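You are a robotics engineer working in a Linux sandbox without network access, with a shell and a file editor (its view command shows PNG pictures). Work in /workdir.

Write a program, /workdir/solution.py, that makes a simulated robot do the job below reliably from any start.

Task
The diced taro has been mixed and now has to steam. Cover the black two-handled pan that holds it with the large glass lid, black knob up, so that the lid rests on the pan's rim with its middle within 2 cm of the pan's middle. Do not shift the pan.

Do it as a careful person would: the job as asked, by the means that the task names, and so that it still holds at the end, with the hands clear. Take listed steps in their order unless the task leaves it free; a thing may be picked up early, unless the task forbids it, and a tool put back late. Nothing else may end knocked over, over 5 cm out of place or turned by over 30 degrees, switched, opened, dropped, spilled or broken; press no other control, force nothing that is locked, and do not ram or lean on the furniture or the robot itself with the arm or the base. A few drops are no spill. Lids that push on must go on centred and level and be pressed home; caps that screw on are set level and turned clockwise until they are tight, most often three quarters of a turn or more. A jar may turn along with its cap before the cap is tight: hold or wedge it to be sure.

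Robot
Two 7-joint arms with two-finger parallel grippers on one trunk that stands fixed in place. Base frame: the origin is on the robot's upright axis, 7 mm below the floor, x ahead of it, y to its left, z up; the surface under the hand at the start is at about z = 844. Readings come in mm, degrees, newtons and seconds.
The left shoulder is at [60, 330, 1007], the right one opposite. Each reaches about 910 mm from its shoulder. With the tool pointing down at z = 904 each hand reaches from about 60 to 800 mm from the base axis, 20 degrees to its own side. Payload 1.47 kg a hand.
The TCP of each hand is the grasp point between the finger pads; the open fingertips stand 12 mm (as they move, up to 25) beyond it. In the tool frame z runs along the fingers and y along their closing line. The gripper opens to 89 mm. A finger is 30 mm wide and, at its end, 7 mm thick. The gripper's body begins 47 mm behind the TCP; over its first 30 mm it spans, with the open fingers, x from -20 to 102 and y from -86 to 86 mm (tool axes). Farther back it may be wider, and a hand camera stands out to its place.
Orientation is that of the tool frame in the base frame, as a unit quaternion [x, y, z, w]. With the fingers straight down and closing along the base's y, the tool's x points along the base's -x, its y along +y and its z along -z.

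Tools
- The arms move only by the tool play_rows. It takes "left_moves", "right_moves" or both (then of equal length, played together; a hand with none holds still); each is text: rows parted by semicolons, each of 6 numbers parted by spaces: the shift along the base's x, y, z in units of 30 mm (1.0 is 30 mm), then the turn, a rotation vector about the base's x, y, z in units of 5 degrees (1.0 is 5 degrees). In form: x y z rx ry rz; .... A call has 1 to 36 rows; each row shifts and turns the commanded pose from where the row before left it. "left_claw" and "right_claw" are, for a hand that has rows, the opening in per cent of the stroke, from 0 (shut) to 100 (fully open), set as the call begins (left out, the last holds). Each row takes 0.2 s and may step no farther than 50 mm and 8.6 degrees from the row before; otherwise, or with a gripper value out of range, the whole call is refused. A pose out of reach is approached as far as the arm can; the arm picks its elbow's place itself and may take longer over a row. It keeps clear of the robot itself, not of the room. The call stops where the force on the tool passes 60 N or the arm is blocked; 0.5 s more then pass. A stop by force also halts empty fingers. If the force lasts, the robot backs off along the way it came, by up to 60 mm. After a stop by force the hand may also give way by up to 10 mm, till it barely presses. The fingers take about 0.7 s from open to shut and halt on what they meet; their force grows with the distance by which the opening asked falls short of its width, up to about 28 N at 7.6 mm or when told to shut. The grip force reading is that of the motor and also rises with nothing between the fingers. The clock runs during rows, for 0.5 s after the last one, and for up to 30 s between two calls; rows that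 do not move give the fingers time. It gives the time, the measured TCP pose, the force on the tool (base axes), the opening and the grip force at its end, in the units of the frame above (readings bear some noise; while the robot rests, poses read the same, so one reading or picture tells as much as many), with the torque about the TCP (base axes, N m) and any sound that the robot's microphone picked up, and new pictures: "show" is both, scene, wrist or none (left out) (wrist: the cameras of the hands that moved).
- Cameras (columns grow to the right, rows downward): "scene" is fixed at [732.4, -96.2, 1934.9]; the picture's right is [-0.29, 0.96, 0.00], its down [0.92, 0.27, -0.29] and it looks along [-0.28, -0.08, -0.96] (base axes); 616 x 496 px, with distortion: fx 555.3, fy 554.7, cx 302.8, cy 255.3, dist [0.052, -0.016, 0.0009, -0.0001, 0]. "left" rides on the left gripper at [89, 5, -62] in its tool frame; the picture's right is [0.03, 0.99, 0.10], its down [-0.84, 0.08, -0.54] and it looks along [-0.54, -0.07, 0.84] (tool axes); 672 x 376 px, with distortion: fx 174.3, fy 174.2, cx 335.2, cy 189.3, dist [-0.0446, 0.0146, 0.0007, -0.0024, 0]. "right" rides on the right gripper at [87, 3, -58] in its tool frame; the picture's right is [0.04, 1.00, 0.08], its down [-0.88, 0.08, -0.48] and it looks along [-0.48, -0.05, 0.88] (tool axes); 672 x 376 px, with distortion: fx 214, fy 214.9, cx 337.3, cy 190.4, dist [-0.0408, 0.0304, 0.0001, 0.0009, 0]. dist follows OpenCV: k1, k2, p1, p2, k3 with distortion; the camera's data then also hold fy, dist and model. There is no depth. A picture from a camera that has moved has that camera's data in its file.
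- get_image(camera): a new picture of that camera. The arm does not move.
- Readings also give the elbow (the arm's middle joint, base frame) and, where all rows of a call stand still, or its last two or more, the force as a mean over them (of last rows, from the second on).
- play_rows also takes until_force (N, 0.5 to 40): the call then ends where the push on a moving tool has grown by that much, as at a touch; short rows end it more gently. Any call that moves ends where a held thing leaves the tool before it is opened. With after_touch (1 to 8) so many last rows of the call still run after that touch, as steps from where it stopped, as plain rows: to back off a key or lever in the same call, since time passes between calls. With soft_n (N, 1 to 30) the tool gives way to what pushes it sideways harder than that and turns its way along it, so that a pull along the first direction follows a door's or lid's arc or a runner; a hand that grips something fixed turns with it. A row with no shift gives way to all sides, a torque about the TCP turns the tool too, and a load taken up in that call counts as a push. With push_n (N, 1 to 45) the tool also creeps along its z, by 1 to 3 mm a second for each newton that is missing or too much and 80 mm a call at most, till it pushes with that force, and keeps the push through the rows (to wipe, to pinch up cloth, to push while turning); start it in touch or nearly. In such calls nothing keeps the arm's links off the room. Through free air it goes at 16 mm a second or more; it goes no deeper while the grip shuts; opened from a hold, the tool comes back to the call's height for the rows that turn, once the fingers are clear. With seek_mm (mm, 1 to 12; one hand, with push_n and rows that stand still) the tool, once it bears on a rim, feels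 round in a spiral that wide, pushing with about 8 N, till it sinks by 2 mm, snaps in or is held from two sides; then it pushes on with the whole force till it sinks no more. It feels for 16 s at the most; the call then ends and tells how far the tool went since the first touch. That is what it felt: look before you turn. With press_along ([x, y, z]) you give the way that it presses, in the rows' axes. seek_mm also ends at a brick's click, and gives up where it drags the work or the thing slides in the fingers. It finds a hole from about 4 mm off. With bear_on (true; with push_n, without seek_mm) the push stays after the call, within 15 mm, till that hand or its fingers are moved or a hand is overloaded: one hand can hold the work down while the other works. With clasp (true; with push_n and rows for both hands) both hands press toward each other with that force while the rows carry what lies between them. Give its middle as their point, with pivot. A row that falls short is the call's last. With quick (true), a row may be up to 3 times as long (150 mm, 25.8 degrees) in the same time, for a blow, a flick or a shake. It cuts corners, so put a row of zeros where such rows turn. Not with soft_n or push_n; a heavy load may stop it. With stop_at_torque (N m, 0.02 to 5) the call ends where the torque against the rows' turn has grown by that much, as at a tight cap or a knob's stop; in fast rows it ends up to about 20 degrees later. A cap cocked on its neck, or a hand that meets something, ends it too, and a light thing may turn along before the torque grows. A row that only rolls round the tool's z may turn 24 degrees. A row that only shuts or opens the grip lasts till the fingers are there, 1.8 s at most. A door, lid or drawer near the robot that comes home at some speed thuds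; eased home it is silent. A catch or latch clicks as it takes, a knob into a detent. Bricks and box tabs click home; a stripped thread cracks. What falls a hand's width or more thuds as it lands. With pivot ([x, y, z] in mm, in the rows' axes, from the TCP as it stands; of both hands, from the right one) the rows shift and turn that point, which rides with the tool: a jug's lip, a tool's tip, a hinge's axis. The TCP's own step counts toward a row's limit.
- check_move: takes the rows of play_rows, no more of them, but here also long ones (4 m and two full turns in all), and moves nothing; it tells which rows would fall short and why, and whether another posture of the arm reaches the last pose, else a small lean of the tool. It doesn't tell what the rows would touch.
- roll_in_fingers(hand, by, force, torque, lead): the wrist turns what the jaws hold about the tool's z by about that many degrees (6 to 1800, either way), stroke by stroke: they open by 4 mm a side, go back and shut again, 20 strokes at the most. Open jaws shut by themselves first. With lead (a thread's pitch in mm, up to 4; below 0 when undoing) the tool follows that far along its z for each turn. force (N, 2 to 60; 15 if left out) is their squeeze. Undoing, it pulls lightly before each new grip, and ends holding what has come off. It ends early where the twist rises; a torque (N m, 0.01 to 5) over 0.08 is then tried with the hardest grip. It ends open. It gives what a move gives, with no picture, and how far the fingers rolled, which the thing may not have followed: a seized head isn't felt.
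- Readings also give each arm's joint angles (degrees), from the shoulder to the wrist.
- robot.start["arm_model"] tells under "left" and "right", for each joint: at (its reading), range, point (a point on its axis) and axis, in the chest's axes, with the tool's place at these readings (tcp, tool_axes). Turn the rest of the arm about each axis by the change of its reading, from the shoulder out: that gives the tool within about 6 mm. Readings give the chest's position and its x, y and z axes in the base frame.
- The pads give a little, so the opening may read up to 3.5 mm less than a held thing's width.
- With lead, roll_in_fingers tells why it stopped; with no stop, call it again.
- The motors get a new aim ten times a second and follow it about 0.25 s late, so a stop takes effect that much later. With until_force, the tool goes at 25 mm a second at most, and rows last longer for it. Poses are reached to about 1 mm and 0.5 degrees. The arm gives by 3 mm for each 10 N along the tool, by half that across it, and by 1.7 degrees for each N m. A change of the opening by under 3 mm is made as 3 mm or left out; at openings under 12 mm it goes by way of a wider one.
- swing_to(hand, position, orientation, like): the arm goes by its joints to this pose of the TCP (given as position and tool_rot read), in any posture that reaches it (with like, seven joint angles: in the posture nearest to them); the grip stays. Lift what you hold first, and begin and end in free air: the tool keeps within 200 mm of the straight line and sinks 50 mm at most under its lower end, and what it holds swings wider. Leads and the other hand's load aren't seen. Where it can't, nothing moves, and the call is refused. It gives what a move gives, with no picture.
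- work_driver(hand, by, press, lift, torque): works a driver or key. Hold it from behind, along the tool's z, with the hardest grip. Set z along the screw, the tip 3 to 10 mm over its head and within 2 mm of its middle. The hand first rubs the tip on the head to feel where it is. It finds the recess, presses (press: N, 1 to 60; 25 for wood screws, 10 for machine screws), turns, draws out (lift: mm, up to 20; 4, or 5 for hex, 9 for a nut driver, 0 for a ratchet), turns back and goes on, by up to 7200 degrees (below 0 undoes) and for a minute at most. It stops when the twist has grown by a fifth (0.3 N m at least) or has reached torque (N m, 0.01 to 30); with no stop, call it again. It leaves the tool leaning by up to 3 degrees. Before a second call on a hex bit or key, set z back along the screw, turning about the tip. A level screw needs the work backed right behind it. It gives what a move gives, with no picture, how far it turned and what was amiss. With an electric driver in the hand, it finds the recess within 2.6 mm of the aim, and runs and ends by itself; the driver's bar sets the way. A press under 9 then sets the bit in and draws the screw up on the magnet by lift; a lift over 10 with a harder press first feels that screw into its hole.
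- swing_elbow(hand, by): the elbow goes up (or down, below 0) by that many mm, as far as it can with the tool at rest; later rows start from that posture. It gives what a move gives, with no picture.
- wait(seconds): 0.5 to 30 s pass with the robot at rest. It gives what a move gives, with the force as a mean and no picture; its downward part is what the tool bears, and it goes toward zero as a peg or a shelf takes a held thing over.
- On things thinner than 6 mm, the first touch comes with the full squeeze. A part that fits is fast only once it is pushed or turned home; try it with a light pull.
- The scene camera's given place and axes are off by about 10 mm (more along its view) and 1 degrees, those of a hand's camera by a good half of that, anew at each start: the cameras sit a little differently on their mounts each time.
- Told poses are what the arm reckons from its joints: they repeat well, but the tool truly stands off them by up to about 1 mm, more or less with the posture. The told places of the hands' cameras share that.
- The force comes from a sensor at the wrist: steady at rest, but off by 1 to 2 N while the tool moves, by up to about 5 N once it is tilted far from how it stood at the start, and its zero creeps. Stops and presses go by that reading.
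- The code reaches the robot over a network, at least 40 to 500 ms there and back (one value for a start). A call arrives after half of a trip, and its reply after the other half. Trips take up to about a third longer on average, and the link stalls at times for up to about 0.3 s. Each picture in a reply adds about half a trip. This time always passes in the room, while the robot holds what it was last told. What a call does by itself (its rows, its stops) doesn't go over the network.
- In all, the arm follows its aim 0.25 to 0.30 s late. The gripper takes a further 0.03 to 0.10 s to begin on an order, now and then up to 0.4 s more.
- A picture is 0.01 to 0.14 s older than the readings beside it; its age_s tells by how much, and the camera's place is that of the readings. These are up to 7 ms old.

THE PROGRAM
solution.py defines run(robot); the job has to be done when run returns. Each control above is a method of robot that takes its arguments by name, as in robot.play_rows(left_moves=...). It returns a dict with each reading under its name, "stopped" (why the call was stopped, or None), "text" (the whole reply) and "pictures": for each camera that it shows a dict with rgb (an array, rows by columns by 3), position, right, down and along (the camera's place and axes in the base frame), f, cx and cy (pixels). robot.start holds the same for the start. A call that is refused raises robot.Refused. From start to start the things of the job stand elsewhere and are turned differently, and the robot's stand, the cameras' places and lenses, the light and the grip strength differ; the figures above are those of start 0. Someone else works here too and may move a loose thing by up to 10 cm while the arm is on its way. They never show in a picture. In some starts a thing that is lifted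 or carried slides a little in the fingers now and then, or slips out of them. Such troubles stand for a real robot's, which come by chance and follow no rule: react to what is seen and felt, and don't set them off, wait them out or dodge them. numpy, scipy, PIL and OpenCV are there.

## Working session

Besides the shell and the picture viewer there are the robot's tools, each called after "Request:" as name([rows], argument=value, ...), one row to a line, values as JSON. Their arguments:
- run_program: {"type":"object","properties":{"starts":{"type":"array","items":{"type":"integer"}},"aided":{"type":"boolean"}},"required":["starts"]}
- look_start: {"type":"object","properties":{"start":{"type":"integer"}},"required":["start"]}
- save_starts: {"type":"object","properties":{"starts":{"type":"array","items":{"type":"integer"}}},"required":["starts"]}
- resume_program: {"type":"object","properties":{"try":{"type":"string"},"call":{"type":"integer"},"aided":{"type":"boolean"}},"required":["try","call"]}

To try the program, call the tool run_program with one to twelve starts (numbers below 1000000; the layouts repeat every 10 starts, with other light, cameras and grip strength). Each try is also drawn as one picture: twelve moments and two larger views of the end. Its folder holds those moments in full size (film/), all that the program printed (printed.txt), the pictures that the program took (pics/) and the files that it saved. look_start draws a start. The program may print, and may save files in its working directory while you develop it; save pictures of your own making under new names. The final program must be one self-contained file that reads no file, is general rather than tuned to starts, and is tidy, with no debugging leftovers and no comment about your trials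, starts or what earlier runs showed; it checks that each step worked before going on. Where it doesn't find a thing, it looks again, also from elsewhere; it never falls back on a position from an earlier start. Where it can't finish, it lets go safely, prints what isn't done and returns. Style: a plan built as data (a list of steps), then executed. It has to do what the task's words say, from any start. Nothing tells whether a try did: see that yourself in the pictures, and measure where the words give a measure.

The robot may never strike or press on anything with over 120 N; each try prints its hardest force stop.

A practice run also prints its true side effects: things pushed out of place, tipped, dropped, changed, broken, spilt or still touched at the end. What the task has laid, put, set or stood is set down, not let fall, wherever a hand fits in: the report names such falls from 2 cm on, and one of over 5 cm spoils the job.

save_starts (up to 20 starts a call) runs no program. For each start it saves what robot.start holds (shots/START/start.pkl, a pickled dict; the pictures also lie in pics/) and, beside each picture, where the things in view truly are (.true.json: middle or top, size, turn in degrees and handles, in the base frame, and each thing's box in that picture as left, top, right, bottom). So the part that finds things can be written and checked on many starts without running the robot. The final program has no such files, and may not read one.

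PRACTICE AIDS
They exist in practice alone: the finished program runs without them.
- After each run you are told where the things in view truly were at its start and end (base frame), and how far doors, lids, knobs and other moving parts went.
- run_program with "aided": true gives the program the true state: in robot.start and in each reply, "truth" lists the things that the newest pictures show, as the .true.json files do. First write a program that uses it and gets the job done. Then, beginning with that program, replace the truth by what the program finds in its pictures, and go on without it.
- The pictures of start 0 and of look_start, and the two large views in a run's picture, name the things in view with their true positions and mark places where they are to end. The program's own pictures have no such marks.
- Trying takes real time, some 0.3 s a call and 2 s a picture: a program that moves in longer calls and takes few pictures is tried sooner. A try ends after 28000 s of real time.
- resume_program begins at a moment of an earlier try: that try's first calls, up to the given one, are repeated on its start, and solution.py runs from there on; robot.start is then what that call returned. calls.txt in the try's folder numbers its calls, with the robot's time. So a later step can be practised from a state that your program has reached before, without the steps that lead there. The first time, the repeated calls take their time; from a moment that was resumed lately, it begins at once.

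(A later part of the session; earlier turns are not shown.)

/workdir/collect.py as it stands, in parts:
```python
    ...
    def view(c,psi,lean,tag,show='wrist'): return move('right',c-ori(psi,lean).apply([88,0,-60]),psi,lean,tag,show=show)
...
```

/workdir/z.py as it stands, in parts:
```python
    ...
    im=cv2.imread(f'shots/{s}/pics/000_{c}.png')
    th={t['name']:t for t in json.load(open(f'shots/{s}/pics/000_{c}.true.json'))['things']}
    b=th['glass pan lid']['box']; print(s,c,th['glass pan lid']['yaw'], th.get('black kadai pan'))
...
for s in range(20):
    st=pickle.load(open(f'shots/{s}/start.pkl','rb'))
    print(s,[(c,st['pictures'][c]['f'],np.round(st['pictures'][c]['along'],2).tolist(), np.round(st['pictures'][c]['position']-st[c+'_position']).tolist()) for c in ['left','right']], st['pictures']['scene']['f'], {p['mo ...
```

```bash
cd /workdir; sed -n 9,15p runs/003_start9/notes.txt; echo; sed -n 5,16p runs/003_start1/notes.txt; echo;  sed -n 6,10p runs/003_start4/notes.txt; python3 - <<'E'
import pickle,glob,numpy as np
for f in sorted(glob.glob('runs/003*/log.pkl')):
    log=pickle.load(open(f,'rb'))
    print(f[9:-8],[(t,round(r['right_position'][2]-r['T']['glass pan lid']['foot_top_z'][0]),r['right_force'][2]) for t,r in log if t in('touch','grip','lift','lift2','over','down')],dict(log)['grip']['right_opening'],dict(log)['grip']['right_grasp_force'])
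E
```

```text
touch 24.9 row 20 (right hand): the force on the tool change [[363.3, -45.2, 878.7], [-0.1, -0.1, 0.7], 64.0, 0.0] [[366.0, -46.0, 856.0], -7.0, 0] [763.0, -104.0, 924.0]
back 25.8  [[362.5, -46.2, 883.9], [0.1, 0.2, -0.2], 64.0, 0.1] [[366.0, -46.0, 856.0], -7.0, 0] [763.0, -104.0, 924.0]
grip 27.5  [[362.6, -45.9, 884.6], [0.3, -0.3, 2.6], 38.5, 20.1] [[366.0, -46.0, 856.0], -7.0, 0] [763.0, -104.0, 924.0]
lift 29.0  [[363.2, -46.0, 898.9], [-0.1, 0.2, -5.6], 38.5, 20.2] [[367.0, -46.0, 870.0], -7.0, 0] [763.0, -104.0, 924.0]
lift2 30.4 row 4 (right hand): the held thing left the tool; [[362.4, -46.5, 970.1], [0.0, 0.0, -0.1], 0.0, 15.4] [[366.0, -45.0, 856.0], -7.0, 0] [763.0, -104.0, 924.0]
over 34.6  [[760.2, -104.2, 1029.8], [0.0, 0.0, -0.1], 0.0, 16.7] [[366.0, -45.0, 856.0], -7.0, 0] [763.0, -104.0, 924.0]
down 39.1  [[760.1, -104.4, 974.0], [0.1, 0.0, -0.1], 0.0, 16.1] [[366.0, -45.0, 856.0], -7.0, 0] [763.0, -104.0, 924.0]

p3 13.8  [[675.9, -191.8, 1037.1], [0.1, -0.1, 0.3], 88.7, 0.1] [[366.0, 54.0, 840.0], -100.0, 0] [729.0, -179.0, 908.0]
l1 16.3  [[411.8, -88.0, 1023.4], [0.3, -0.6, 0.0], 88.7, 0.0] [[366.0, 54.0, 840.0], -100.0, 0] [729.0, -179.0, 908.0]
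l2 17.7  [[332.2, 11.7, 973.4], [0.6, 0.0, 0.3], 88.7, 0.1] [[366.0, 54.0, 840.0], -100.0, 0] [729.0, -179.0, 908.0]
l3 19.6  [[365.5, 51.9, 914.6], [0.1, -0.4, -0.1], 88.7, 0.3] [[351.0, -10.0, 840.0], -100.0, 0] [729.0, -179.0, 908.0]
l2 21.4  [[317.3, -52.6, 973.2], [0.3, 0.1, 0.4], 88.7, 0.0] [[351.0, -10.0, 840.0], -100.0, 0] [729.0, -179.0, 908.0]
l3 23.1  [[350.7, -11.1, 916.1], [0.0, -0.5, 0.1], 88.7, 0.0] [[351.0, -10.0, 840.0], -100.0, 0] [729.0, -179.0, 908.0]
touch 27.8 row 21 (right hand): the force on the tool change [[351.3, -11.6, 862.8], [0.5, -0.2, 0.4], 63.9, 0.0] [[352.0, -10.0, 840.0], -100.0, 0] [729.0, -179.0, 908.0]
back 28.7  [[350.8, -11.5, 867.3], [0.2, -0.2, -0.3], 63.9, 0.1] [[352.0, -10.0, 840.0], -100.0, 0] [729.0, -179.0, 908.0]
grip 30.4  [[350.9, -11.2, 868.9], [0.0, -0.8, 3.1], 38.4, 27.1] [[352.0, -9.0, 840.0], -100.0, 0] [729.0, -179.0, 908.0]
lift 31.8  [[350.2, -12.1, 882.9], [0.4, 0.0, -5.9], 38.4, 27.2] [[351.0, -10.0, 854.0], -100.0, 0] [729.0, -179.0, 908.0]
lift2 33.9  [[351.3, -10.7, 1013.4], [0.3, 0.1, -5.7], 38.4, 26.9] [[352.0, -9.0, 985.0], -100.0, 0] [729.0, -179.0, 908.0]
over 38.0  [[727.2, -179.6, 1012.7], [0.1, -0.6, -5.2], 38.4, 27.2] [[729.0, -179.0, 984.0], -167.0, 0] [729.0, -179.0, 908.0]

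l1 18.6  [[390.7, -200.0, 1043.8], [0.0, -0.2, -0.2], 88.9, 0.2] [[351.0, -63.0, 861.0], -90.0, 0] [760.0, -217.0, 930.0]
l2 20.4  [[310.5, -99.2, 995.0], [0.0, 0.0, 0.0], 88.9, 0.2] [[351.0, -63.0, 861.0], -90.0, 0] [760.0, -217.0, 930.0]
l3 22.8  [[352.4, -65.5, 936.3], [-0.1, -0.2, 0.1], 88.9, 0.3] [[368.0, -4.0, 861.0], -89.0, 0] [760.0, -217.0, 930.0]
l2 25.2  [[326.8, -41.1, 994.3], [-0.2, -0.3, 0.1], 88.9, 0.0] [[368.0, -4.0, 861.0], -89.0, 0] [760.0, -217.0, 930.0]
l3 27.7  [[368.2, -5.7, 936.5], [-0.1, 0.1, -0.4], 88.9, 0.1] [[368.0, -4.0, 861.0], -89.0, 0] [760.0, -217.0, 930.0]
start0 [('touch', 56, 0.7), ('grip', 62, 2.6), ('lift', 62, -5.5), ('lift2', 62, -5.4), ('over', 62, -5.7), ('down', 61, -4.1)] 39.6 27.4
start1 [('touch', 54, 0.4), ('grip', 60, 3.1), ('lift', 61, -5.9), ('lift2', 60, -5.7), ('over', 61, -5.2), ('down', 60, -3.8)] 38.4 27.1
start12 [('touch', 56, -0.3), ('grip', 61, 1.6), ('lift', 62, -6.2), ('lift2', 63, -6.3), ('over', 63, -5.4), ('down', 62, -3.4)] 39.1 26.0
start16 [('touch', 56, 0.6), ('grip', 62, 1.7), ('lift', 63, -5.7), ('lift2', 63, -6.1), ('over', 63, -5.7), ('down', 61, -3.9)] 40.0 27.8
start18 [('touch', 55, 0.5), ('grip', 61, 2.6), ('lift', 62, -5.5), ('lift2', 62, -5.6), ('over', 62, -5.6), ('down', 61, -3.0)] 38.7 27.5
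start2 [('touch', 55, 1.2), ('grip', 61, 2.8), ('lift', 60, -5.3), ('lift2', 60, -5.5), ('over', 61, -4.7), ('down', 61, -1.8)] 39.2 27.7
start3 [('touch', 55, 0.4), ('grip', 61, 3.5), ('lift', 61, -5.8), ('lift2', 64, -6.0), ('over', 73, -6.0), ('down', 70, -4.9)] 38.8 26.9
start4 [('touch', 54, 0.7), ('grip', 60, 2.3), ('lift', 61, -5.6), ('lift2', 61, -5.9), ('over', 61, -5.5), ('down', 60, -3.2)] 38.6 27.0
start5 [('touch', 53, 2.3), ('grip', 59, 4.4), ('lift', 59, -3.7), ('lift2', 60, -3.5), ('over', 60, -4.4), ('down', 59, -2.9)] 38.0 28.4
start7 [('touch', 56, 0.6), ('grip', 62, 4.7), ('lift', 62, -5.3), ('lift2', 63, -5.3), ('over', 63, -4.9), ('down', 62, -1.7)] 39.6 27.9
start8 [('touch', 55, 1.5), ('grip', 61, 3.4), ('lift', 61, -4.6), ('lift2', 62, -5.0), ('over', 62, -5.5), ('down', 61, -4.5)] 38.9 27.5
start9 [('touch', 55, 0.7), ('grip', 61, 2.6), ('lift', 61, -5.6), ('lift2', 146, -0.1), ('over', 206, -0.1), ('down', 150, -0.1)] 38.5 20.1
```

```bash
cd /workdir; cat > un.py <<'E'
import pickle,numpy as np,cv2
def proj(p,X):
    R=np.array([p['right'],p['down'],p['along']]);c=(X-p['position'])@R.T
    x,y=c[...,0]/c[...,2],c[...,1]/c[...,2];k1,k2,p1,p2,k3=p['dist'];r=x*x+y*y;g=1+k1*r+k2*r*r
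    return np.stack([p['f']*(x*g+2*p1*x*y+p2*(r+2*x*x))+p['cx'],p['fy']*(y*g+p1*(r+2*y*y)+2*p2*x*y)+p['cy']],-1).astype('f')
cols=[]
for s in [3,5]:
    d=dict(pickle.load(open(f'runs/003_start{s}/log.pkl','rb')));rows=[]
    for t,k in [('p1',1),('p3',1),('l1',0),('l2',0),('l3',0),('grip',0),('over',0),('over',1),('e1',0)]:
        r=d[t];L=r['T']['glass pan lid'];P=r['T']['rim of the kadai']
        c,R=(P['top'],P['size'][0]/2) if k else (L['centre'][:2]+[L['foot_top_z'][0]+4],L['size'][0]/2)
        a=np.linspace(0,2*np.pi,900)[None];rr=R+np.linspace(22,-26,120)[:,None]
        X=np.stack([c[0]+rr*np.cos(a),c[1]+rr*np.sin(a),c[2]+0*rr*a],-1)
        im=cv2.remap(r['pictures']['right']['rgb'][...,::-1].copy(),proj(r['pictures']['right'],X),None,cv2.INTER_CUBIC);im[55,::12]=(0,0,255);im[0]=(0,255,0);rows.append(im)
    cols.append(np.vstack(rows))
cv2.imwrite('pics/u.png',np.hstack(cols))
E
python3 un.py
```

```text
(no output)
```

View /workdir/pics/u.png

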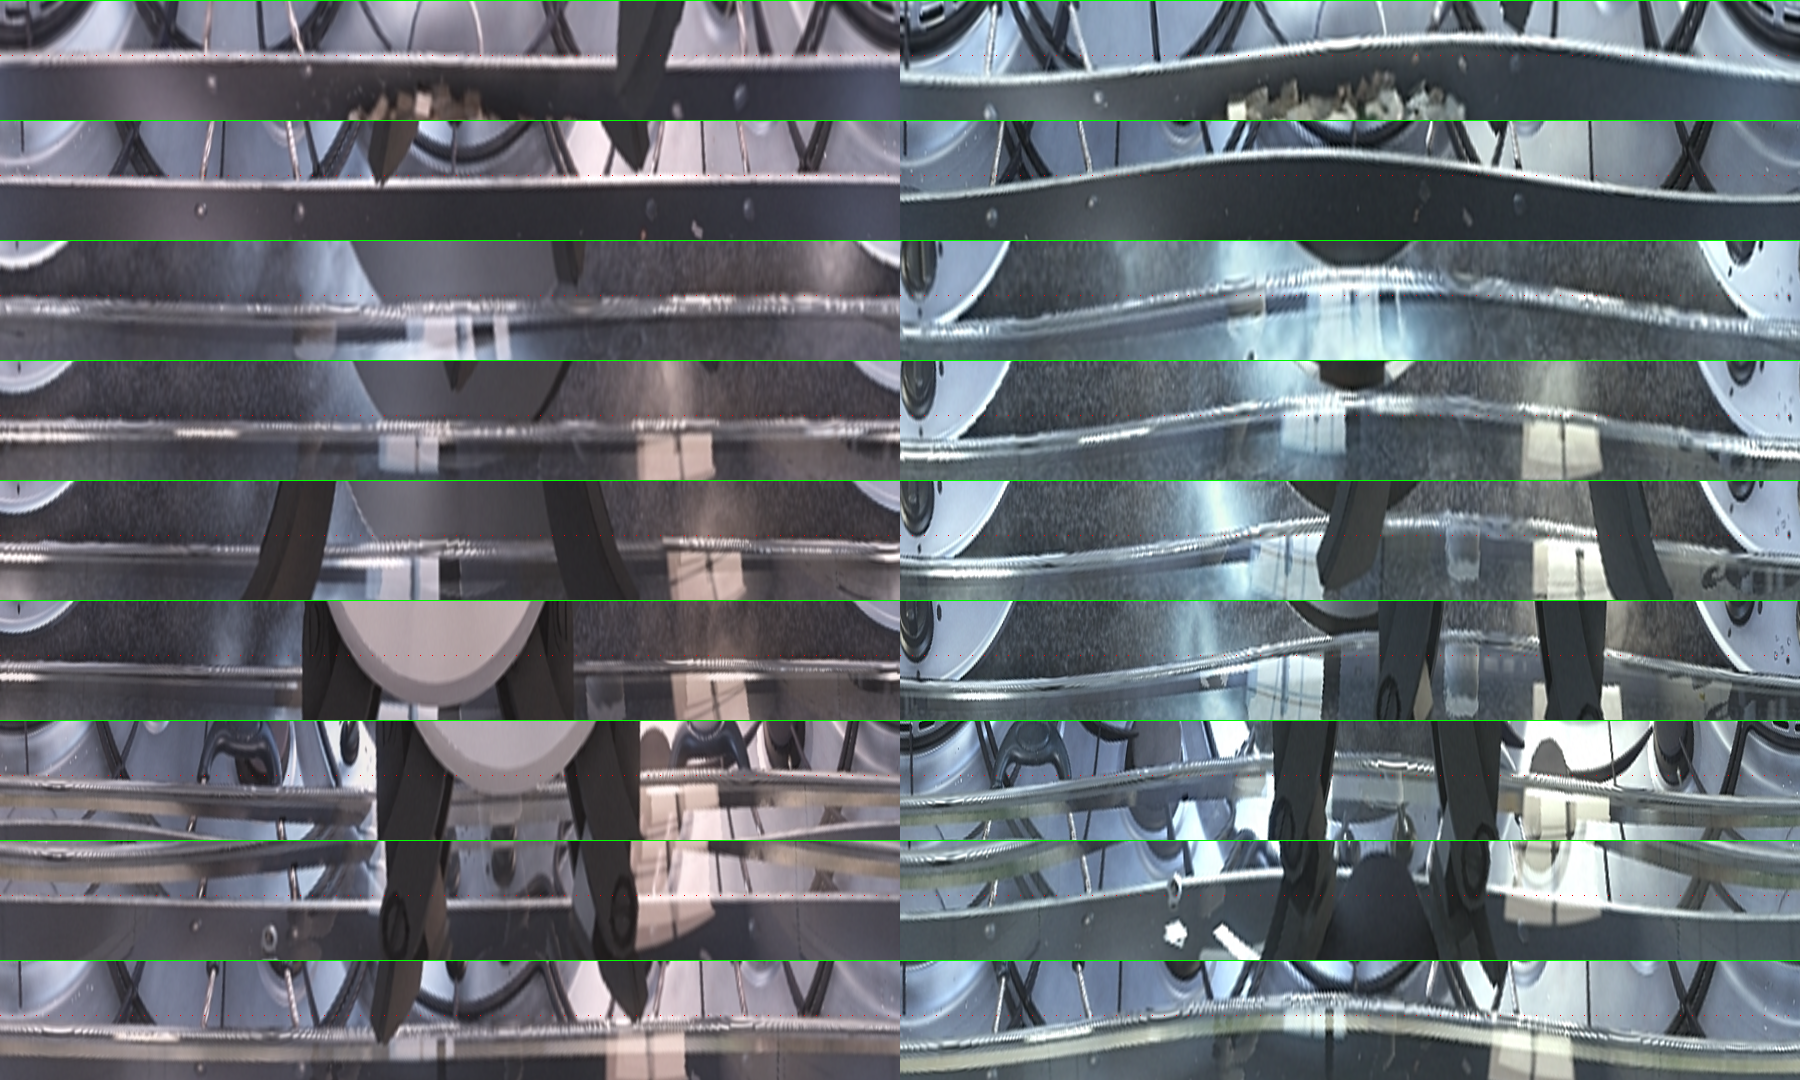

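```bash
cd /workdir; cat > vis.py <<'E'
"""Cover the black two-handled pan with the large glass lid.

Lengths are in mm and angles in degrees, in the base frame.
"""
from dataclasses import dataclass, field, replace

import cv2
import numpy as np
from scipy import fft, ndimage
from scipy.optimize import least_squares
from scipy.spatial.transform import Rotation

UP = np.array([0.0, 0.0, 1.0])

# Rough sizes. They only guide the search: every place, height and radius is measured.
RADIUS = {"lid": 126.0, "pan": 120.0}
HEIGHT = {"lid": 840.0, "pan": 935.0}
EDGE_HEIGHT = 4.0            # the lid's widest edge over its underside
KNOB_HALF = (0.25, 0.157)    # half length and half width of the knob, in lid radii
KNOB_RISE = 0.44             # the knob's outline over the lid's edge, in lid radii


# ---------------------------------------------------------------- seeing

def level_direction(heading):
    angle = np.radians(heading)
    return np.array([np.cos(angle), np.sin(angle), 0.0])


def level_distance(a, b):
    return float(np.linalg.norm((a - b)[:2]))


@dataclass
class Ring:
    """A circle in space: the outer edge of the lid or the inner edge of the pan's rim."""
    kind: str
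    centre: np.ndarray
    radius: float
    tip: np.ndarray = field(default_factory=lambda: np.zeros(2))   # turns about x and y

    @property
    def axes(self):
        return Rotation.from_rotvec([*self.tip, 0.0], degrees=True).as_matrix()

    @property
    def tilt(self):
        return float(np.linalg.norm(self.tip))

    def points(self, x, y, z=0.0):
        return self.centre + np.stack(np.broadcast_arrays(x, y, z), -1) @ self.axes.T


class View:
    """A picture and its camera; `mount` corrects the camera's told place and axes."""

    def __init__(self, picture, mount=None):
        self.picture = picture
        self.mount = np.zeros(6) if mount is None else mount
        self.colour = np.log(np.asarray(picture["rgb"], np.float32) + 12.0)
        self.grey = self.colour.mean(axis=2)

    def pose(self, mount=None):
        mount = self.mount if mount is None else mount
        axes = np.array([self.picture[key] for key in ("right", "down", "along")], float)
        turn = Rotation.from_rotvec(mount[3:], degrees=True).as_matrix()
        return np.asarray(self.picture["position"], float) + mount[:3] @ axes, turn @ axes

    def pixel_size(self, point):
        return np.linalg.norm(point - self.pose()[0]) / self.picture["f"]

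    def rays(self, points):
        origin, axes = self.pose()
        return (points - origin) @ axes.T

    def sample(self, points, colour=False):
        """Log brightness at a grid of points in space, and which of them the picture holds."""
        camera = self.picture
        rays = self.rays(points)
        x, y = np.moveaxis(rays[..., :2] / np.maximum(rays[..., 2:], 1.0), -1, 0)
        k1, k2, p1, p2, k3 = camera.get("dist", np.zeros(5))
        r2 = x * x + y * y
        gain = 1 + r2 * (k1 + r2 * (k2 + r2 * k3))
        unfolded = (1 + r2 * (3 * k1 + r2 * (5 * k2 + r2 * 7 * k3)) > 0.1) & (r2 < 7)
        u = camera["cx"] + camera["f"] * (x * gain + 2 * p1 * x * y + p2 * (r2 + 2 * x * x))
        v = camera["cy"] + camera.get("fy", camera["f"]) * (
            y * gain + p1 * (r2 + 2 * y * y) + 2 * p2 * x * y)
        height, width = self.grey.shape
        seen = unfolded & (u >= 1) & (u <= width - 2) & (v >= 1) & (v <= height - 2)
        values = cv2.remap(self.colour if colour else self.grey,
                           np.clip(u, 0, width - 1).astype(np.float32),
                           np.clip(v, 0, height - 1).astype(np.float32), cv2.INTER_LINEAR)
        return values, seen

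    def unwrap(self, ring, radii, count):
        """The picture round a ring, as radii by `count` directions."""
        angles = np.linspace(0, 2 * np.pi, count, endpoint=False)
        return self.sample(ring.points(np.outer(radii, np.cos(angles)),
                                       np.outer(radii, np.sin(angles))))


@dataclass
class Trace:
    """The rays (camera axes) to a ring's edge in one view, and the share of it they cover."""
    view: View
    rays: np.ndarray
    cover: float

    def misses(self, ring, mount=None):
        origin, axes = self.view.pose(mount)
        start, ways = (origin - ring.centre) @ ring.axes, self.rays @ axes @ ring.axes
        hits = start - ways * (start[2] / ways[:, 2:])
        return np.hypot(hits[:, 0], hits[:, 1]) - ring.radius

    def error(self, ring, mount=None):
        return float(np.percentile(np.abs(self.misses(ring, mount)), 70))


def circles_near(view, guess, reach, spread):
    """The clearest circles in the guess's plane, within `reach` and a share `spread` of it."""
    cell = max(2.0, 0.8 * view.pixel_size(guess.centre))
    half = int((reach + guess.radius * (1 + spread)) / cell) + 4
    size = fft.next_fast_len(2 * half)
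    x, y = np.meshgrid(*2 * [(np.arange(size) - size // 2) * cell], indexing="ij")
    plan, seen = view.sample(guess.points(x, y))
    slope = (ndimage.gaussian_filter(plan, 0.9, order=(1, 0))
             + 1j * ndimage.gaussian_filter(plan, 0.9, order=(0, 1)))
    edges = slope ** 2 / (np.abs(slope) ** 2 + 0.04 ** 2) * ndimage.minimum_filter(seen, 5)
    spectrum = fft.fft2(edges)
    radii = np.arange(guess.radius * (1 - spread), guess.radius * (1 + spread), cell)
    distance, facing = np.hypot(x, y), np.exp(-2j * np.arctan2(y, x))
    votes = []
    for radius in radii:
        band = np.maximum(0.0, 1.5 - np.abs(distance - radius) / cell)
        kernel = fft.ifftshift(band * facing / band.sum()).astype(np.complex64)
        votes.append(fft.ifft2(spectrum * fft.fft2(kernel)).real)
    best, which = np.max(votes, axis=0) * (distance <= reach), np.argmax(votes, axis=0)
    peaks = zip(*np.nonzero((best == ndimage.maximum_filter(best, 9)) & (best > 0.2)))
    peaks = sorted(peaks, key=lambda peak: -best[peak])[:10]
    return [(best[p], replace(guess, centre=guess.points(x[p], y[p]), radius=radii[which[p]]))
            for p in peaks]


def food_contrast(view, ring):
    """How much brighter a ring's middle is than its inner wall: pale taro in a black pan."""
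    middle, seen_middle = view.unwrap(ring, ring.radius * np.linspace(0.1, 0.55, 10), 60)
    wall, seen_wall = view.unwrap(ring, ring.radius * np.linspace(0.78, 0.9, 4), 60)
    if min(seen_middle.mean(), seen_wall.mean()) < 0.4:
        return 0.0
    return float(np.percentile(middle[seen_middle], 70) - np.percentile(wall[seen_wall], 60))


def band_contrast(view, ring):
    """How much brighter a ring is than both its sides: the lid's steel band."""
    grey, seen = view.unwrap(ring, ring.radius * np.linspace(0.85, 1.12, 28), 90)
    sides = np.maximum(np.median(grey[:6], axis=0), np.median(grey[-6:], axis=0))
    rise = (grey[9:20].max(axis=0) - sides)[seen.all(axis=0)]
    return float(np.median(rise)) if len(rise) > 20 else 0.0


def edge_strength(view, ring, radii, count):
    """How much each unwrapped point looks like the ring's edge: (for the search, to locate)."""
    grey, seen = view.unwrap(ring, radii, 3 * count)
    step = radii[1] - radii[0]
    blur = max(0.5, 0.55 * view.pixel_size(ring.centre)) / step
    fall = -blur * ndimage.gaussian_filter(grey, (blur, 1.7), order=(1, 0),
                                           mode=("nearest", "wrap"))
    fall = (fall * ndimage.minimum_filter(seen, 7))[:, ::3]
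    if ring.kind == "pan":
        return np.tanh(-fall / 0.15), -fall
    strength = np.maximum(fall, -0.6 * fall)
    clear = np.tanh(strength / 0.05)
    gap = int(3.5 * blur) + 3
    beyond = np.roll(ndimage.uniform_filter1d(clear, 7, axis=0), -gap, axis=0)
    return clear - 0.8 * beyond, strength


def trace_edge(view, ring, slack=7.0):
    """Follow the edge of a ring that is known within `slack`; None if too little of it shows."""
    step, count = 0.5, 180
    angles, columns = np.linspace(0, 2 * np.pi, count, endpoint=False), np.arange(count)
    for play in (slack, 2.0):
        offsets = np.arange(-3 * play - 12, 3 * play + 12, step)
        score, strength = edge_strength(view, ring, ring.radius + offsets, count)
        trials = np.linspace(-play, play, max(9, int(2 * play) + 1))
        shifts = np.stack(np.meshgrid(trials, trials, trials), -1).reshape(-1, 3)
        curves = shifts @ [np.cos(angles), np.sin(angles), np.ones(count)]
        curves = np.rint((curves - offsets[0]) / step).astype(int)
        best = np.argmax(score[curves, columns].sum(axis=1))
        frame, (dx, dy, grow) = ring, shifts[best]
        ring = replace(ring, centre=ring.points(dx, dy), radius=ring.radius + grow)
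    peak = np.argmax(strength[curves[best] + np.arange(-3, 4)[:, None], columns], axis=0) - 3
    rows = curves[best] + peak
    inner, top, outer = (strength[rows + side, columns] for side in (-1, 0, 1))
    good = (np.abs(peak) < 3) & (top > 0.025)
    if good.mean() < 0.33:
        return None
    between = 0.5 * (outer - inner) / np.maximum(2 * top - inner - outer, 1e-6)
    radii = frame.radius + offsets[rows] + step * between
    points = frame.points(radii * np.cos(angles), radii * np.sin(angles))[good]
    return Trace(view, view.rays(points), float(good.mean()))


def find_ring(view, guess, reach, spread=0.2):
    """Trace the pan or the lid near a guess; None if the view doesn't show it."""
    rated = []
    for votes, ring in circles_near(view, guess, reach, spread):
        if guess.kind == "pan":
            likeness = np.clip(food_contrast(view, ring) / 0.45, 0, 1)
        elif food_contrast(view, ring) > 0.45 and reach > 200:
            likeness = 0.0
        else:
            likeness = np.clip(0.6 + 2 * band_contrast(view, ring), 0.6, 1)
        rated.append((votes * likeness, ring))
    rating, ring = max(rated, key=lambda item: item[0], default=(0.0, None))
    return trace_edge(view, ring) if rating > 0.25 else None


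def fit_ring(traces, guess, height=40.0, size=6.0, tip=0.01, calibrate=False):
    """The ring that fits the traces, its worst error and, with `calibrate`, the camera's mount.

    `height`, `size` and `tip` say how far the guess may be off.
    """
    doubt = np.array([200.0, 200.0, height, size, tip, tip]
                     + calibrate * [4.0, 4.0, 5.0, 0.6, 0.6, 0.6])

    def unpack(values):
        change = values * doubt
        ring = Ring(guess.kind, guess.centre + change[:3], guess.radius + change[3],
                    guess.tip + change[4:6])
        return ring, change[6:] if calibrate else None

    def residuals(values):
        ring, mount = unpack(values)
        misses = np.concatenate([trace.misses(ring, mount) for trace in traces])
        return np.r_[0.25 * misses / (1 + misses ** 2) ** 0.25, values]

    ring, mount = unpack(least_squares(residuals, np.zeros(len(doubt)), x_scale="jac").x)
    return ring, max(trace.error(ring, mount) for trace in traces), mount


def find_knob(view, lid):
    """The heading of the oval knob's long axis, its middle, and how clear its outline is."""
    cell, half = 0.5, 110
    x, y = np.meshgrid(*2 * [np.arange(-half, half + 1) * cell], indexing="ij")
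    rise = KNOB_RISE * lid.radius
    plan, _ = view.sample(lid.points(x, y, rise), colour=True)
    blur = max(1.2, 0.7 * view.pixel_size(lid.points(0.0, 0.0, rise)) / cell)
    slope_x, slope_y = (ndimage.gaussian_filter(plan, (blur, blur, 0), order=order)
                        for order in ((1, 0, 0), (0, 1, 0)))
    angles = np.linspace(0, 2 * np.pi, 96, endpoint=False)
    along, across = (lid.radius * size * np.sign(wave) * np.abs(wave) ** KNOB_POWER
                     for size, wave in zip(KNOB_HALF, (np.cos(angles), np.sin(angles))))
    outline = along + 1j * across
    normals = np.exp(1j * np.angle(np.roll(outline, -1) - np.roll(outline, 1))) * 1j
    shifts = np.add.outer(np.arange(-5, 6), 1j * np.arange(-5, 6)).ravel()
    found = []
    for heading in range(0, 180, 3):
        turn = np.exp(1j * np.radians(heading))
        normal = (normals * turn)[:, None]
        for scale in (0.95, 1.0, 1.05):
            spots = (shifts[:, None] + scale * turn * outline) / cell + half * (1 + 1j)
            at = np.rint(spots.real).astype(int), np.rint(spots.imag).astype(int)
            slopes = slope_x[at] * normal.real + slope_y[at] * normal.imag
            arcs = np.linalg.norm(slopes.reshape(len(shifts), -1, 4, 3).mean(axis=2), axis=2)
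            scores = np.tanh(blur * arcs / 0.05).mean(axis=1)
            found.append((scores.max(), heading, shifts[scores.argmax()]))
    clearness, heading, shift = max(found, key=lambda item: item[0])
    return float(heading), lid.points(shift.real, shift.imag, rise), float(clearness)
KNOB_POWER=0.8
E
cat > t1.py <<'E'
import json,pickle,sys,time,numpy as np
from vis import *
np.set_printoptions(precision=2,suppress=True,linewidth=200)
for s in map(int,sys.argv[1:]):
    st=pickle.load(open(f'shots/{s}/start.pkl','rb'));th={}
    for c in ['scene','left','right']:
        for t in json.load(open(f'shots/{s}/pics/000_{c}.true.json'))['things']: th[t['name']]=t
    L=th['glass pan lid'];tr={'lid':np.array(L['centre'][:2]+[L['foot_top_z'][0]+4]),'pan':np.array(th['rim of the kadai']['top'])}
    for kind in ['lid','pan']:
        out=[]
        for c in ['scene','left','right']:
            v=View(st['pictures'][c]);o=v.pose()[0];best={}
            for vo,r in circles_near(v,Ring(kind,np.array([550,0,HEIGHT[kind]]),RADIUS[kind]),520,0.25):
                lab='x'
                for k,p in tr.items():
                    q=o+(r.centre-o)*(p[2]-o[2])/(r.centre[2]-o[2])
                    if np.linalg.norm(q-p)<50: lab=k[0].upper()
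                best.setdefault(lab,'%.2f f%.2f b%.2f'%(vo,food_contrast(v,r),band_contrast(v,r)))
            out.append(' '.join(f'{k}:{best.get(k,"-")}'.replace('0.','.') for k in ('LPx' if kind=='lid' else 'Px')))
        print(s,kind,' | '.join(out))
E
time python3 t1.py 0 1 2 3 4 5 6 7 8 9 18 19
```

```text
0 lid L:.86 f-.01 b.50 P:.96 f.92 b.11 x:.44 f-.22 b.01 | L:.78 f-.00 b.42 P:- x:.54 f-.05 b-.06 | L:.84 f-.14 b.48 P:.60 f.73 b-.15 x:.40 f.07 b.00
0 pan P:.95 f.93 b.13 x:.45 f-.29 b.01 | P:.56 f-.02 b.05 x:.44 f-.07 b-.05 | P:.90 f.72 b.12 x:.36 f.07 b-.01
1 lid L:.76 f-.04 b.22 P:.97 f.92 b.12 x:.41 f-.08 b-.03 | L:.85 f.12 b.54 P:.57 f.82 b.02 x:.47 f-.03 b-.01 | L:.82 f-.09 b.31 P:.83 f.72 b.14 x:.37 f.06 b-.01
1 pan P:.94 f.94 b.11 x:.43 f.02 b-.02 | P:.56 f.83 b.03 x:.41 f.03 b-.04 | P:.86 f.76 b.15 x:.37 f-.00 b-.01
2 lid L:.63 f1.02 b.55 P:.95 f.87 b.36 x:.44 f-.29 b-.00 | L:.88 f.09 b.58 P:- x:.51 f-.02 b.01 | L:.86 f-.21 b.32 P:.41 f.31 b-.10 x:.40 f.09 b-.02
2 pan P:.96 f.87 b.40 x:.45 f-.35 b-.01 | P:.49 f.45 b.04 x:.45 f-.09 b-.05 | P:.84 f.46 b-.05 x:.42 f.08 b-.02
3 lid L:.78 f.06 b.42 P:.93 f.94 b.29 x:.42 f.48 b.01 | L:.76 f-.17 b.42 P:.57 f-.12 b.06 x:.44 f.01 b-.03 | L:.84 f-.03 b.43 P:.64 f.58 b.01 x:.47 f.17 b-.10
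3 pan P:.93 f.95 b.26 x:.44 f.41 b-.03 | P:.57 f-.11 b.08 x:.40 f-.11 b-.03 | P:.64 f.57 b-.00 x:.38 f.02 b-.01
4 lid L:.89 f.07 b.62 P:.95 f.75 b.43 x:.41 f-.57 b-.02 | L:.78 f-.15 b.38 P:.48 f-.09 b.01 x:.42 f-.11 b-.04 | L:.85 f-.13 b.36 P:.64 f.38 b.13 x:.37 f.03 b-.03
4 pan P:.95 f.74 b.38 x:.42 f.06 b-.01 | P:.52 f-.13 b.02 x:.44 f-.09 b-.04 | P:.82 f.40 b.29 x:.37 f.36 b-.02
5 lid L:.80 f.02 b.45 P:.94 f.87 b.23 x:.40 f.09 b-.01 | L:.81 f-.04 b.52 P:.57 f-.11 b.19 x:.45 f-.09 b-.04 | L:.74 f-.08 b.51 P:.85 f.34 b.28 x:.41 f.07 b-.02
5 pan P:.93 f.84 b.20 x:.40 f.09 b-.01 | P:.57 f-.11 b.18 x:.43 f.11 b-.03 | P:.85 f.34 b.25 x:.35 f-.02 b-.01
6 lid L:.87 f.00 b.34 P:.96 f1.01 b-.00 x:.46 f-.36 b-.01 | L:.86 f.29 b.66 P:- x:.45 f-.05 b-.05 | L:.80 f-.18 b.43 P:.41 f.31 b.03 x:.36 f.15 b-.01
6 pan P:.95 f1.00 b.01 x:.47 f-.30 b-.00 | P:.55 f-.01 b.05 x:.46 f-.11 b-.06 | P:.88 f.56 b.05 x:.36 f.16 b-.01
7 lid L:.68 f.00 b.52 P:.95 f1.03 b.14 x:.54 f-.01 b-.06 | L:.73 f-.16 b.17 P:- x:.43 f-.14 b-.06 | L:.81 f-.04 b.34 P:.52 f.82 b-.22 x:.41 f.06 b-.01
7 pan P:.96 f1.03 b.14 x:.42 f.02 b-.01 | P:.55 f.58 b-.03 x:.44 f-.04 b-.09 | P:.80 f.85 b.06 x:.44 f.06 b-.01
8 lid L:.80 f.04 b.63 P:.95 f1.09 b.03 x:.47 f-.26 b.01 | L:.75 f.05 b.59 P:.53 f-.03 b.00 x:.46 f-.01 b-.04 | L:.63 f-.15 b.57 P:.39 f.03 b-.03 x:.35 f-.37 b-.00
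8 pan P:.96 f1.09 b.03 x:.45 f-.20 b.01 | P:.52 f-.03 b.01 x:.40 f.07 b-.04 | P:.62 f.75 b.04 x:.35 f.04 b-.00
9 lid L:.79 f-.01 b.36 P:.95 f.87 b.36 x:.42 f-.18 b-.02 | L:.75 f-.14 b.39 P:- x:.46 f-.03 b-.03 | L:.55 f-.10 b.38 P:- x:.46 f-.22 b-.04
9 pan P:.93 f.87 b.30 x:.43 f-.19 b-.02 | P:.52 f-.20 b.03 x:.45 f-.00 b-.03 | P:.49 f.33 b.02 x:.43 f-.01 b-.02
18 lid L:.73 f-.06 b.41 P:.95 f1.04 b.45 x:.44 f-.21 b-.00 | L:.83 f.03 b.55 P:.36 f-.04 b.02 x:.42 f-.10 b-.03 | L:.64 f-.12 b.45 P:.90 f.87 b.04 x:.46 f.12 b-.05
18 pan P:.95 f1.03 b.41 x:.44 f-.17 b-.00 | P:.55 f-.05 b.10 x:.44 f-.05 b-.03 | P:.91 f.88 b.06 x:.40 f.00 b-.03
19 lid L:.79 f-.03 b.42 P:.93 f1.02 b.25 x:.42 f-.25 b-.01 | L:.66 f-.12 b.16 P:.50 f.11 b-.02 x:.44 f-.04 b-.06 | L:.69 f-.12 b.27 P:.64 f.73 b-.01 x:.47 f-.02 b-.12
19 pan P:.91 f1.03 b.27 x:.42 f-.38 b.01 | P:.52 f.13 b-.02 x:.46 f-.04 b-.06 | P:.66 f.74 b-.00 x:.45 f-.13 b-.04
real	0m32.898s
user	0m29.197s
sys	0m3.667s
```

```bash
cd /workdir; cat > t2.py <<'E'
import glob,pickle,sys,time,numpy as np
from vis import *
np.set_printoptions(precision=1,suppress=True,linewidth=200)
def tru(r,k):
    L=r['T']['glass pan lid'];P=r['T']['rim of the kadai']
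    return Ring('pan',np.array(P['top']),P['size'][0]/2) if k=='pan' else Ring('lid',np.array(L['centre'][:2]+[L['centre'][2]-L['size'][2]/2+4]),L['size'][0]/2)
def d(a,b): return np.r_[a.centre-b.centre,a.radius-b.radius]
ks=[]
for f in sorted(glob.glob('runs/003*/log.pkl')):
    log=pickle.load(open(f,'rb'));D=dict(log[::-1]);E=dict(log)
    m=np.zeros(6);V=lambda r:View(r['pictures']['right'],m)
    g=tru(D['p1'],'pan');g0=Ring('pan',g.centre+[20,20,15],120)
    tr=[find_ring(V(D[t]),g0,130) for t in['p1','p2','p3']]
    pan,e,mm=fit_ring([t for t in tr if t],g0,calibrate=True);m[:]=mm
    print(f[9:-8],'pan',d(pan,g),'%.1f'%e,[t and round(t.cover,2) for t in tr],mm,end=' ')
    g=tru(D['l1'],'lid');g0=Ring('lid',g.centre+[20,20,15],126)
    tr=[find_ring(V(D[t]),g0,130) for t in['l1','l2']]
    lid,e,_=fit_ring([t for t in tr if t],g0);lt,_,_=fit_ring([t for t in tr if t],g0,tip=5)
    print('lid',d(lid,g),'%.1f'%e,[t and round(t.cover,2) for t in tr],lt.tip)
    o=[]
    for t in['l3','grip','lift2','over','down','e1']:
        g=tru(E[t],'lid');g0=replace(lid,centre=g.centre+[3,3,3]);T=find_ring(V(E[t]),g0,30,.1)
        if T:
            l,e,_=fit_ring([T],g0,size=.01);o.append(f'{t}{d(l,g)[:3]}{T.cover:.2f}')
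            if t=='l3':
                h,c,cl=find_knob(T.view,l);yaw=E[t]['T']['glass pan lid']['yaw'];o.append(f'knob {(h-yaw+90)%180-90} {(c-g.centre)[:2]} {cl:.2f}')
                x,y=np.meshgrid(*2*[np.arange(-150,150)/3]);a=np.radians(yaw)
                im=np.exp(T.view.sample(l.points(x*np.cos(a)-y*np.sin(a),x*np.sin(a)+y*np.cos(a),KNOB_RISE*l.radius),True)[0])[...,::-1].copy()*1.6-20
                for b in np.linspace(0,6.28,40): im[int(150+3*l.radius*KNOB_HALF[1]*np.sign(np.sin(b))*abs(np.sin(b))**KNOB_POWER),int(150+3*l.radius*KNOB_HALF[0]*np.sign(np.cos(b))*abs(np.cos(b))**KNOB_POWER)]=(0,255,0)
                ks.append(im)
        else: o.append(t+' none')
    T=find_ring(V(E['over']),pan,130,.05)
    if T: p,e,_=fit_ring([T],pan,size=.01);o.append(f'PAN{d(p,tru(E["over"],"pan"))[:3]}{T.cover:.2f}')
    print('   ',*o)
cv2.imwrite('pics/k.png',np.vstack([np.hstack(ks[:6]),np.hstack(ks[6:])]).clip(0,255).astype('uint8'))
E
time python3 t2.py
```

```text
start0 pan [-0.5 -0.2 10.  -3.2] 0.4 [0.94, 0.95, 1.0] [-1.2  5.6  0.5  0.4  0.5  0.1] lid [ 1.   1.1 10.4 -2.7] 5.4 [0.74, 0.97] [-3.5  1.4]
    l3[ 0.5  0.8 10.5]0.83 knob 0.0 [0.5 0.8] 0.88 grip[0.6 0.4 9.9]0.62 lift2[-0.3  0.  10.5]0.67 over[ 0.4 -1.7  9.9]0.56 down[-0.2  1.2  8. ]0.55 e1[  0.7   0.2 -14.7]1.00 PAN[-0.2 -0.1 10.4]0.83
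start1 pan [ 1.2  0.4  9.3 -2.8] 0.3 [0.94, 0.95, 1.0] [ 5.6  6.1  1.   0.2 -0.1  0.3] lid [ 0.7  0.3  9.3 -0.7] 0.6 [0.92, 0.88] [-0.1 -0.8]
    l3[ 0.6 -0.  10. ]0.83 knob -2.0 [1.6 1. ] 0.92 grip[0.1 0.1 9.8]0.82 lift2[0.2 1.1 9.3]0.82 over[ 0.5 -1.5  9.8]0.68 down[ 0.5 -0.2  8.7]0.67 e1[  1.3   0.2 -17.4]0.94 PAN[ 1.4  0.5 10.9]0.81
start12 pan [-0.2  0.5 16.4 -4.2] 0.4 [0.98, 1.0, 1.0] [ 1.4  1.4 -0.1  0.1 -0.  -0.7] lid [-1.2  0.5 14.7 -0.4] 0.7 [0.78, 0.84] [0.4 0.9]
    l3[ 0.1 -0.7 14.1]0.79 knob 2.0 [1.1 0.3] 0.96 grip[ 0.5 -1.1 13.7]0.70 lift2[-0.4 -2.3 13.3]0.65 over[-0.3 -0.7 13.1]0.56 down[-1.9 -0.7 13.7]0.58 e1[  0.3   0.3 -13.4]0.90 PAN[-0.2 -0.1 17.3]0.77
start16 pan [-0.3 -0.6  4.9 -4.5] 0.5 [0.94, 0.96, 0.97] [-4.6  2.7 -0.5 -0.1 -0.2  0.3] lid [ 0.  -0.   4.4 -1. ] 0.6 [0.84, 0.7] [0.2 0.7]
    l3[-1.5  0.2  3.5]0.75 knob -2.0 [ 0.5 -0.8] 0.84 grip[-1.8 -0.3  3.2]0.72 lift2[-1.4 -0.2  3.7]0.57 over[ 2.4 -8.4 -6.8]0.49 down[-2.1 -1.2 -2. ]0.69 e1[ -0.1  -0.8 -25.8]0.97 PAN[0.1 0.1 6. ]0.88
start18 pan [-0.8 -0.9 17.5 -3.7] 0.6 [0.94, 0.94, 0.77] [ 2.4  8.1  2.1  0.6 -0.1  0.5] lid [-0.8 -0.4 14.9 -0.8] 0.5 [0.73, 0.71] [-0.1  0.3]
    l3[-0.7 -0.9 15.2]0.72 knob 0.0 [0.3 0.1] 0.92 grip[-0.7 -1.6 15.3]0.51 lift2[-1.4 -0.5 15.5]0.51 over[-12.2  17.5  -7.9]0.45 down[-1.7 -1.  15.4]0.46 e1[  0.2  -0.7 -11.1]0.79 PAN[-0.2 -1.  18.2]0.81
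start2 pan [-0.2 -1.  14.3 -3.9] 1.3 [0.97, 0.96, 1.0] [ 8.   3.5 -0.4  0.3 -0.9 -0.1] lid [-0.1 -1.1 11.3 -0.1] 9.4 [0.49, 0.83] [-2.7 -2. ]
    l3[-0.  -1.1 12.1]0.66 knob -1.0 [ 1.  -0.1] 0.82 grip[ 0.2 -2.2 12. ]0.69 lift2[ 0.7 -1.6 11.8]0.78 over[-1.2 -0.9 11.4]0.59 down[-2.6 -1.5 12.1]0.60 e1[ -0.6  -0.5 -14.4]1.00 PAN[-0.5  1.4 16.3]0.79
start3 pan [-1.1 -0.3 -1.2 -3.8] 0.3 [0.96, 0.96, 1.0] [ 0.3  1.6 -0.  -0.   0.3 -0.1] lid [-1.5 -0.5 -2.1 -0.9] 0.6 [0.94, 0.93] [0.5 0.3]
    l3[-2.   0.3 -2.6]0.75 knob 0.0 [-1.   1.3] 0.78 grip[-1.2  0.1 -2.8]0.71 lift2[-2.6  0.3 -3.1]0.68 over[-0.9 -2.6 -3. ]0.58 down[-2.  -0.5 -3.6]0.59 e1[ -0.4  -1.2 -30.9]0.96 PAN[-0.4 -0.3 -0.1]0.88
start4 pan [-3.   0.5 10.5 -4. ] 0.6 [0.98, 0.96, 1.0] [-0.6  3.1  0.3  0.3  0.1 -0.1] lid [-1.2 -0.5 10.4 -2.1] 5.9 [0.68, 0.86] [-4.4  1.5]
    l3[-1.3 -1.1  9.8]0.67 knob 2.0 [-1.3 -1.1] 0.79 grip[-1.  -1.7  9.3]0.63 lift2[-0.5 -0.6  8.9]0.65 over[-8.9 16.1 -8.8]0.39 down[-2.5  0.   8.9]0.54 e1[ -1.6   0.8 -16.1]1.00 PAN[-2.4  0.4 10.7]0.75
start5 pan [-1.8 -0.3  3.7 -3.8] 0.4 [1.0, 1.0, 1.0] [ 2.9 -3.6 -1.3 -0.4 -0.4 -0.4] lid [-1.2 -1.1  2.2 -1.1] 0.5 [0.85, 0.89] [0.1 0.3]
    l3[-1.3 -1.2  1.6]0.72 knob 1.0 [-0.3 -1.2] 0.79 grip[-2.3 -2.6  1. ]0.81 lift2[-2.2 -1.3  1.4]0.84 over[-1.8 -0.8  0.7]0.76 down[-3.4 -0.9  0.4]0.69 e1[ -2.2  -0.3 -26. ]0.98 PAN[-0.9 -0.1  4. ]0.84
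start7 pan [ 0.2 -1.   3.6 -3.5] 0.2 [0.97, 0.97, 1.0] [ 4.2  1.5  0.4  0.2 -0.4 -0.1] lid [ 0.8  0.9  1.3 -1.2] 0.6 [0.89, 0.8] [0.  0.1]
    l3[-0.2  1.3  1.1]0.70 knob -1.0 [-0.2  1.3] 0.87 grip[-0.1  1.   0.6]0.76 lift2[-1.   1.7  1.4]0.84 over[-1.1 -1.9  1.9]0.73 down[-0.7 -1.2  1.2]0.73 e1[  0.5  -0.5 -25.4]1.00 PAN[ 1.  -0.3  4.5]0.82
start8 pan [ 0.1 -0.4  6.3 -3.7] 0.3 [0.97, 0.89, 0.78] [-4.3 -1.3 -0.6 -0.5  0.5 -0.4] lid [-0.8  0.4  2.1 -0.2] 0.3 [0.58, 0.68] [-0.1  0. ]
    l3[-1.  -0.3  2.3]0.69 knob 3.0 [-1.   0.7] 0.91 grip[ 0.3 -1.1  2.7]0.54 lift2[-1.  -0.8  3.6]0.54 over[ -3.8  -2.4 -17.6]0.46 down[-7.8  3.2 -8.5]0.45 e1[ -0.6  -0.8 -24.8]0.77 PAN[0.8 0.1 7. ]0.77
start9 pan [-1.6 -0.7 12.3 -4.2] 0.5 [0.97, 0.94, 1.0] [1.2 4.1 1.3 0.  0.5 0.1] lid [-0.9 -0.6 11.7 -1.3] 0.7 [0.85, 0.77] [ 0. -0.]
    l3[-1.5  0.4 11. ]0.72 knob 4.0 [-0.5  0.4] 0.87 grip[-1.6 -0.1 11.1]0.76 lift2[-0.3  0.6 11. ]0.73 over none down none e1 none PAN[-0.8 -0.7 12.5]0.88
real	0m10.895s
user	0m19.908s
sys	0m0.451s
```

View /workdir/pics/k.png

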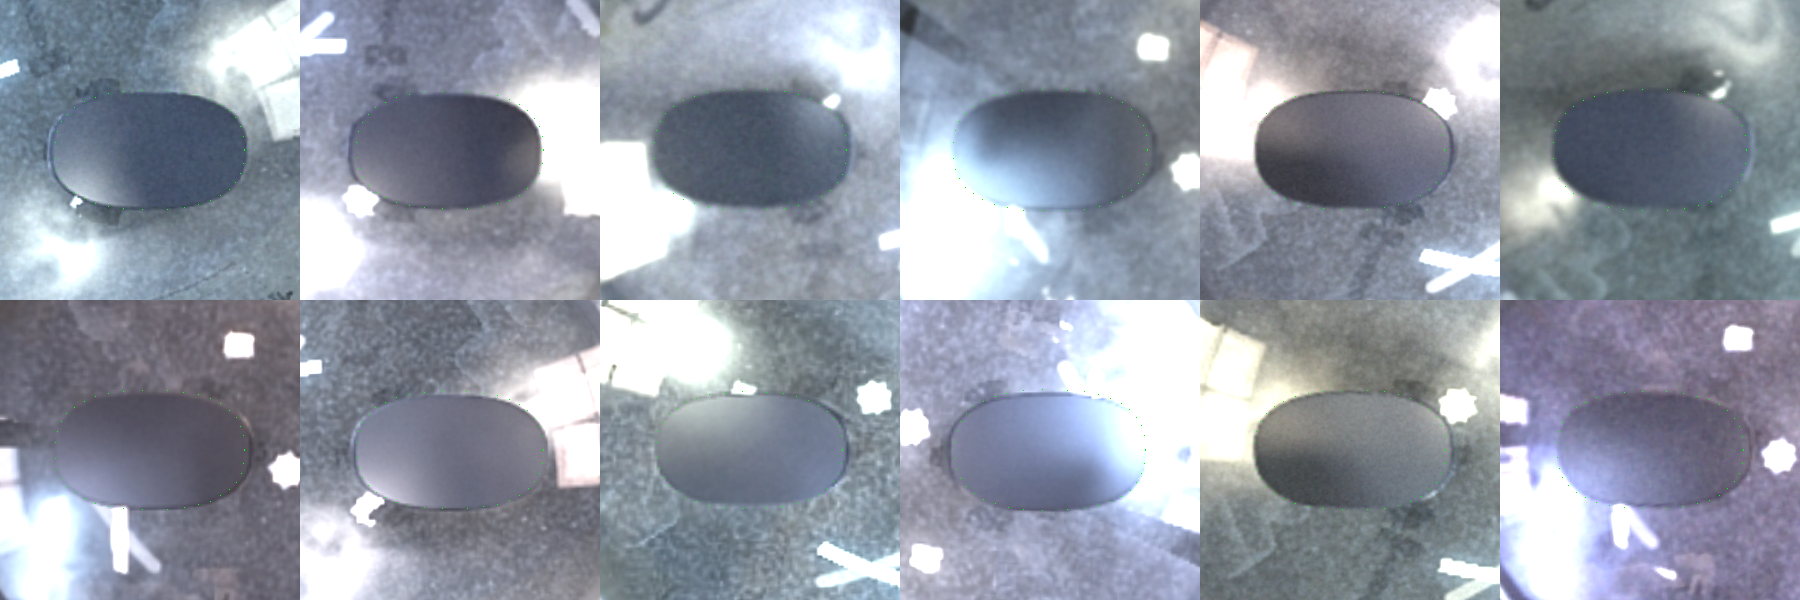

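```bash
cd /workdir; cat > t3.py <<'E'
import glob,pickle,sys,time,numpy as np
from vis import *
exec(open('un.py').read().split('cols=[]')[0]); exec('def tru'+open('t2.py').read().split('def tru')[1].split('ks=[]')[0])
ims=[]
for s,t in [(0,'l1'),(2,'l1'),(4,'l1'),(18,'over'),(4,'over'),(8,'over')]:
    D=dict(pickle.load(open(f'runs/003_start{s}/log.pkl','rb'))[::-1]);p=D[t]['pictures']['right'];v=View(p)
    g=tru(D[t],'lid');g0=Ring('lid',g.centre+[20,20,15],126)
    T=find_ring(v,g0,130) if t=='l1' else find_ring(v,g,30,.1)
    o,ax=v.pose();im=p['rgb'][...,::-1].copy()
    if T:
      for u in proj(p,o+T.rays@ax): im[int(round(u[1])),int(round(u[0]))]=(0,0,255)
    ims.append(cv2.resize(im[0:188,60:396],None,fx=2,fy=2,interpolation=0) if t=='l1' else im)
cv2.imwrite('pics/a.png',np.vstack([np.hstack(ims[:3]),np.hstack(ims[3:])]))
E
python3 t3.py
```

```text
(no output)
```

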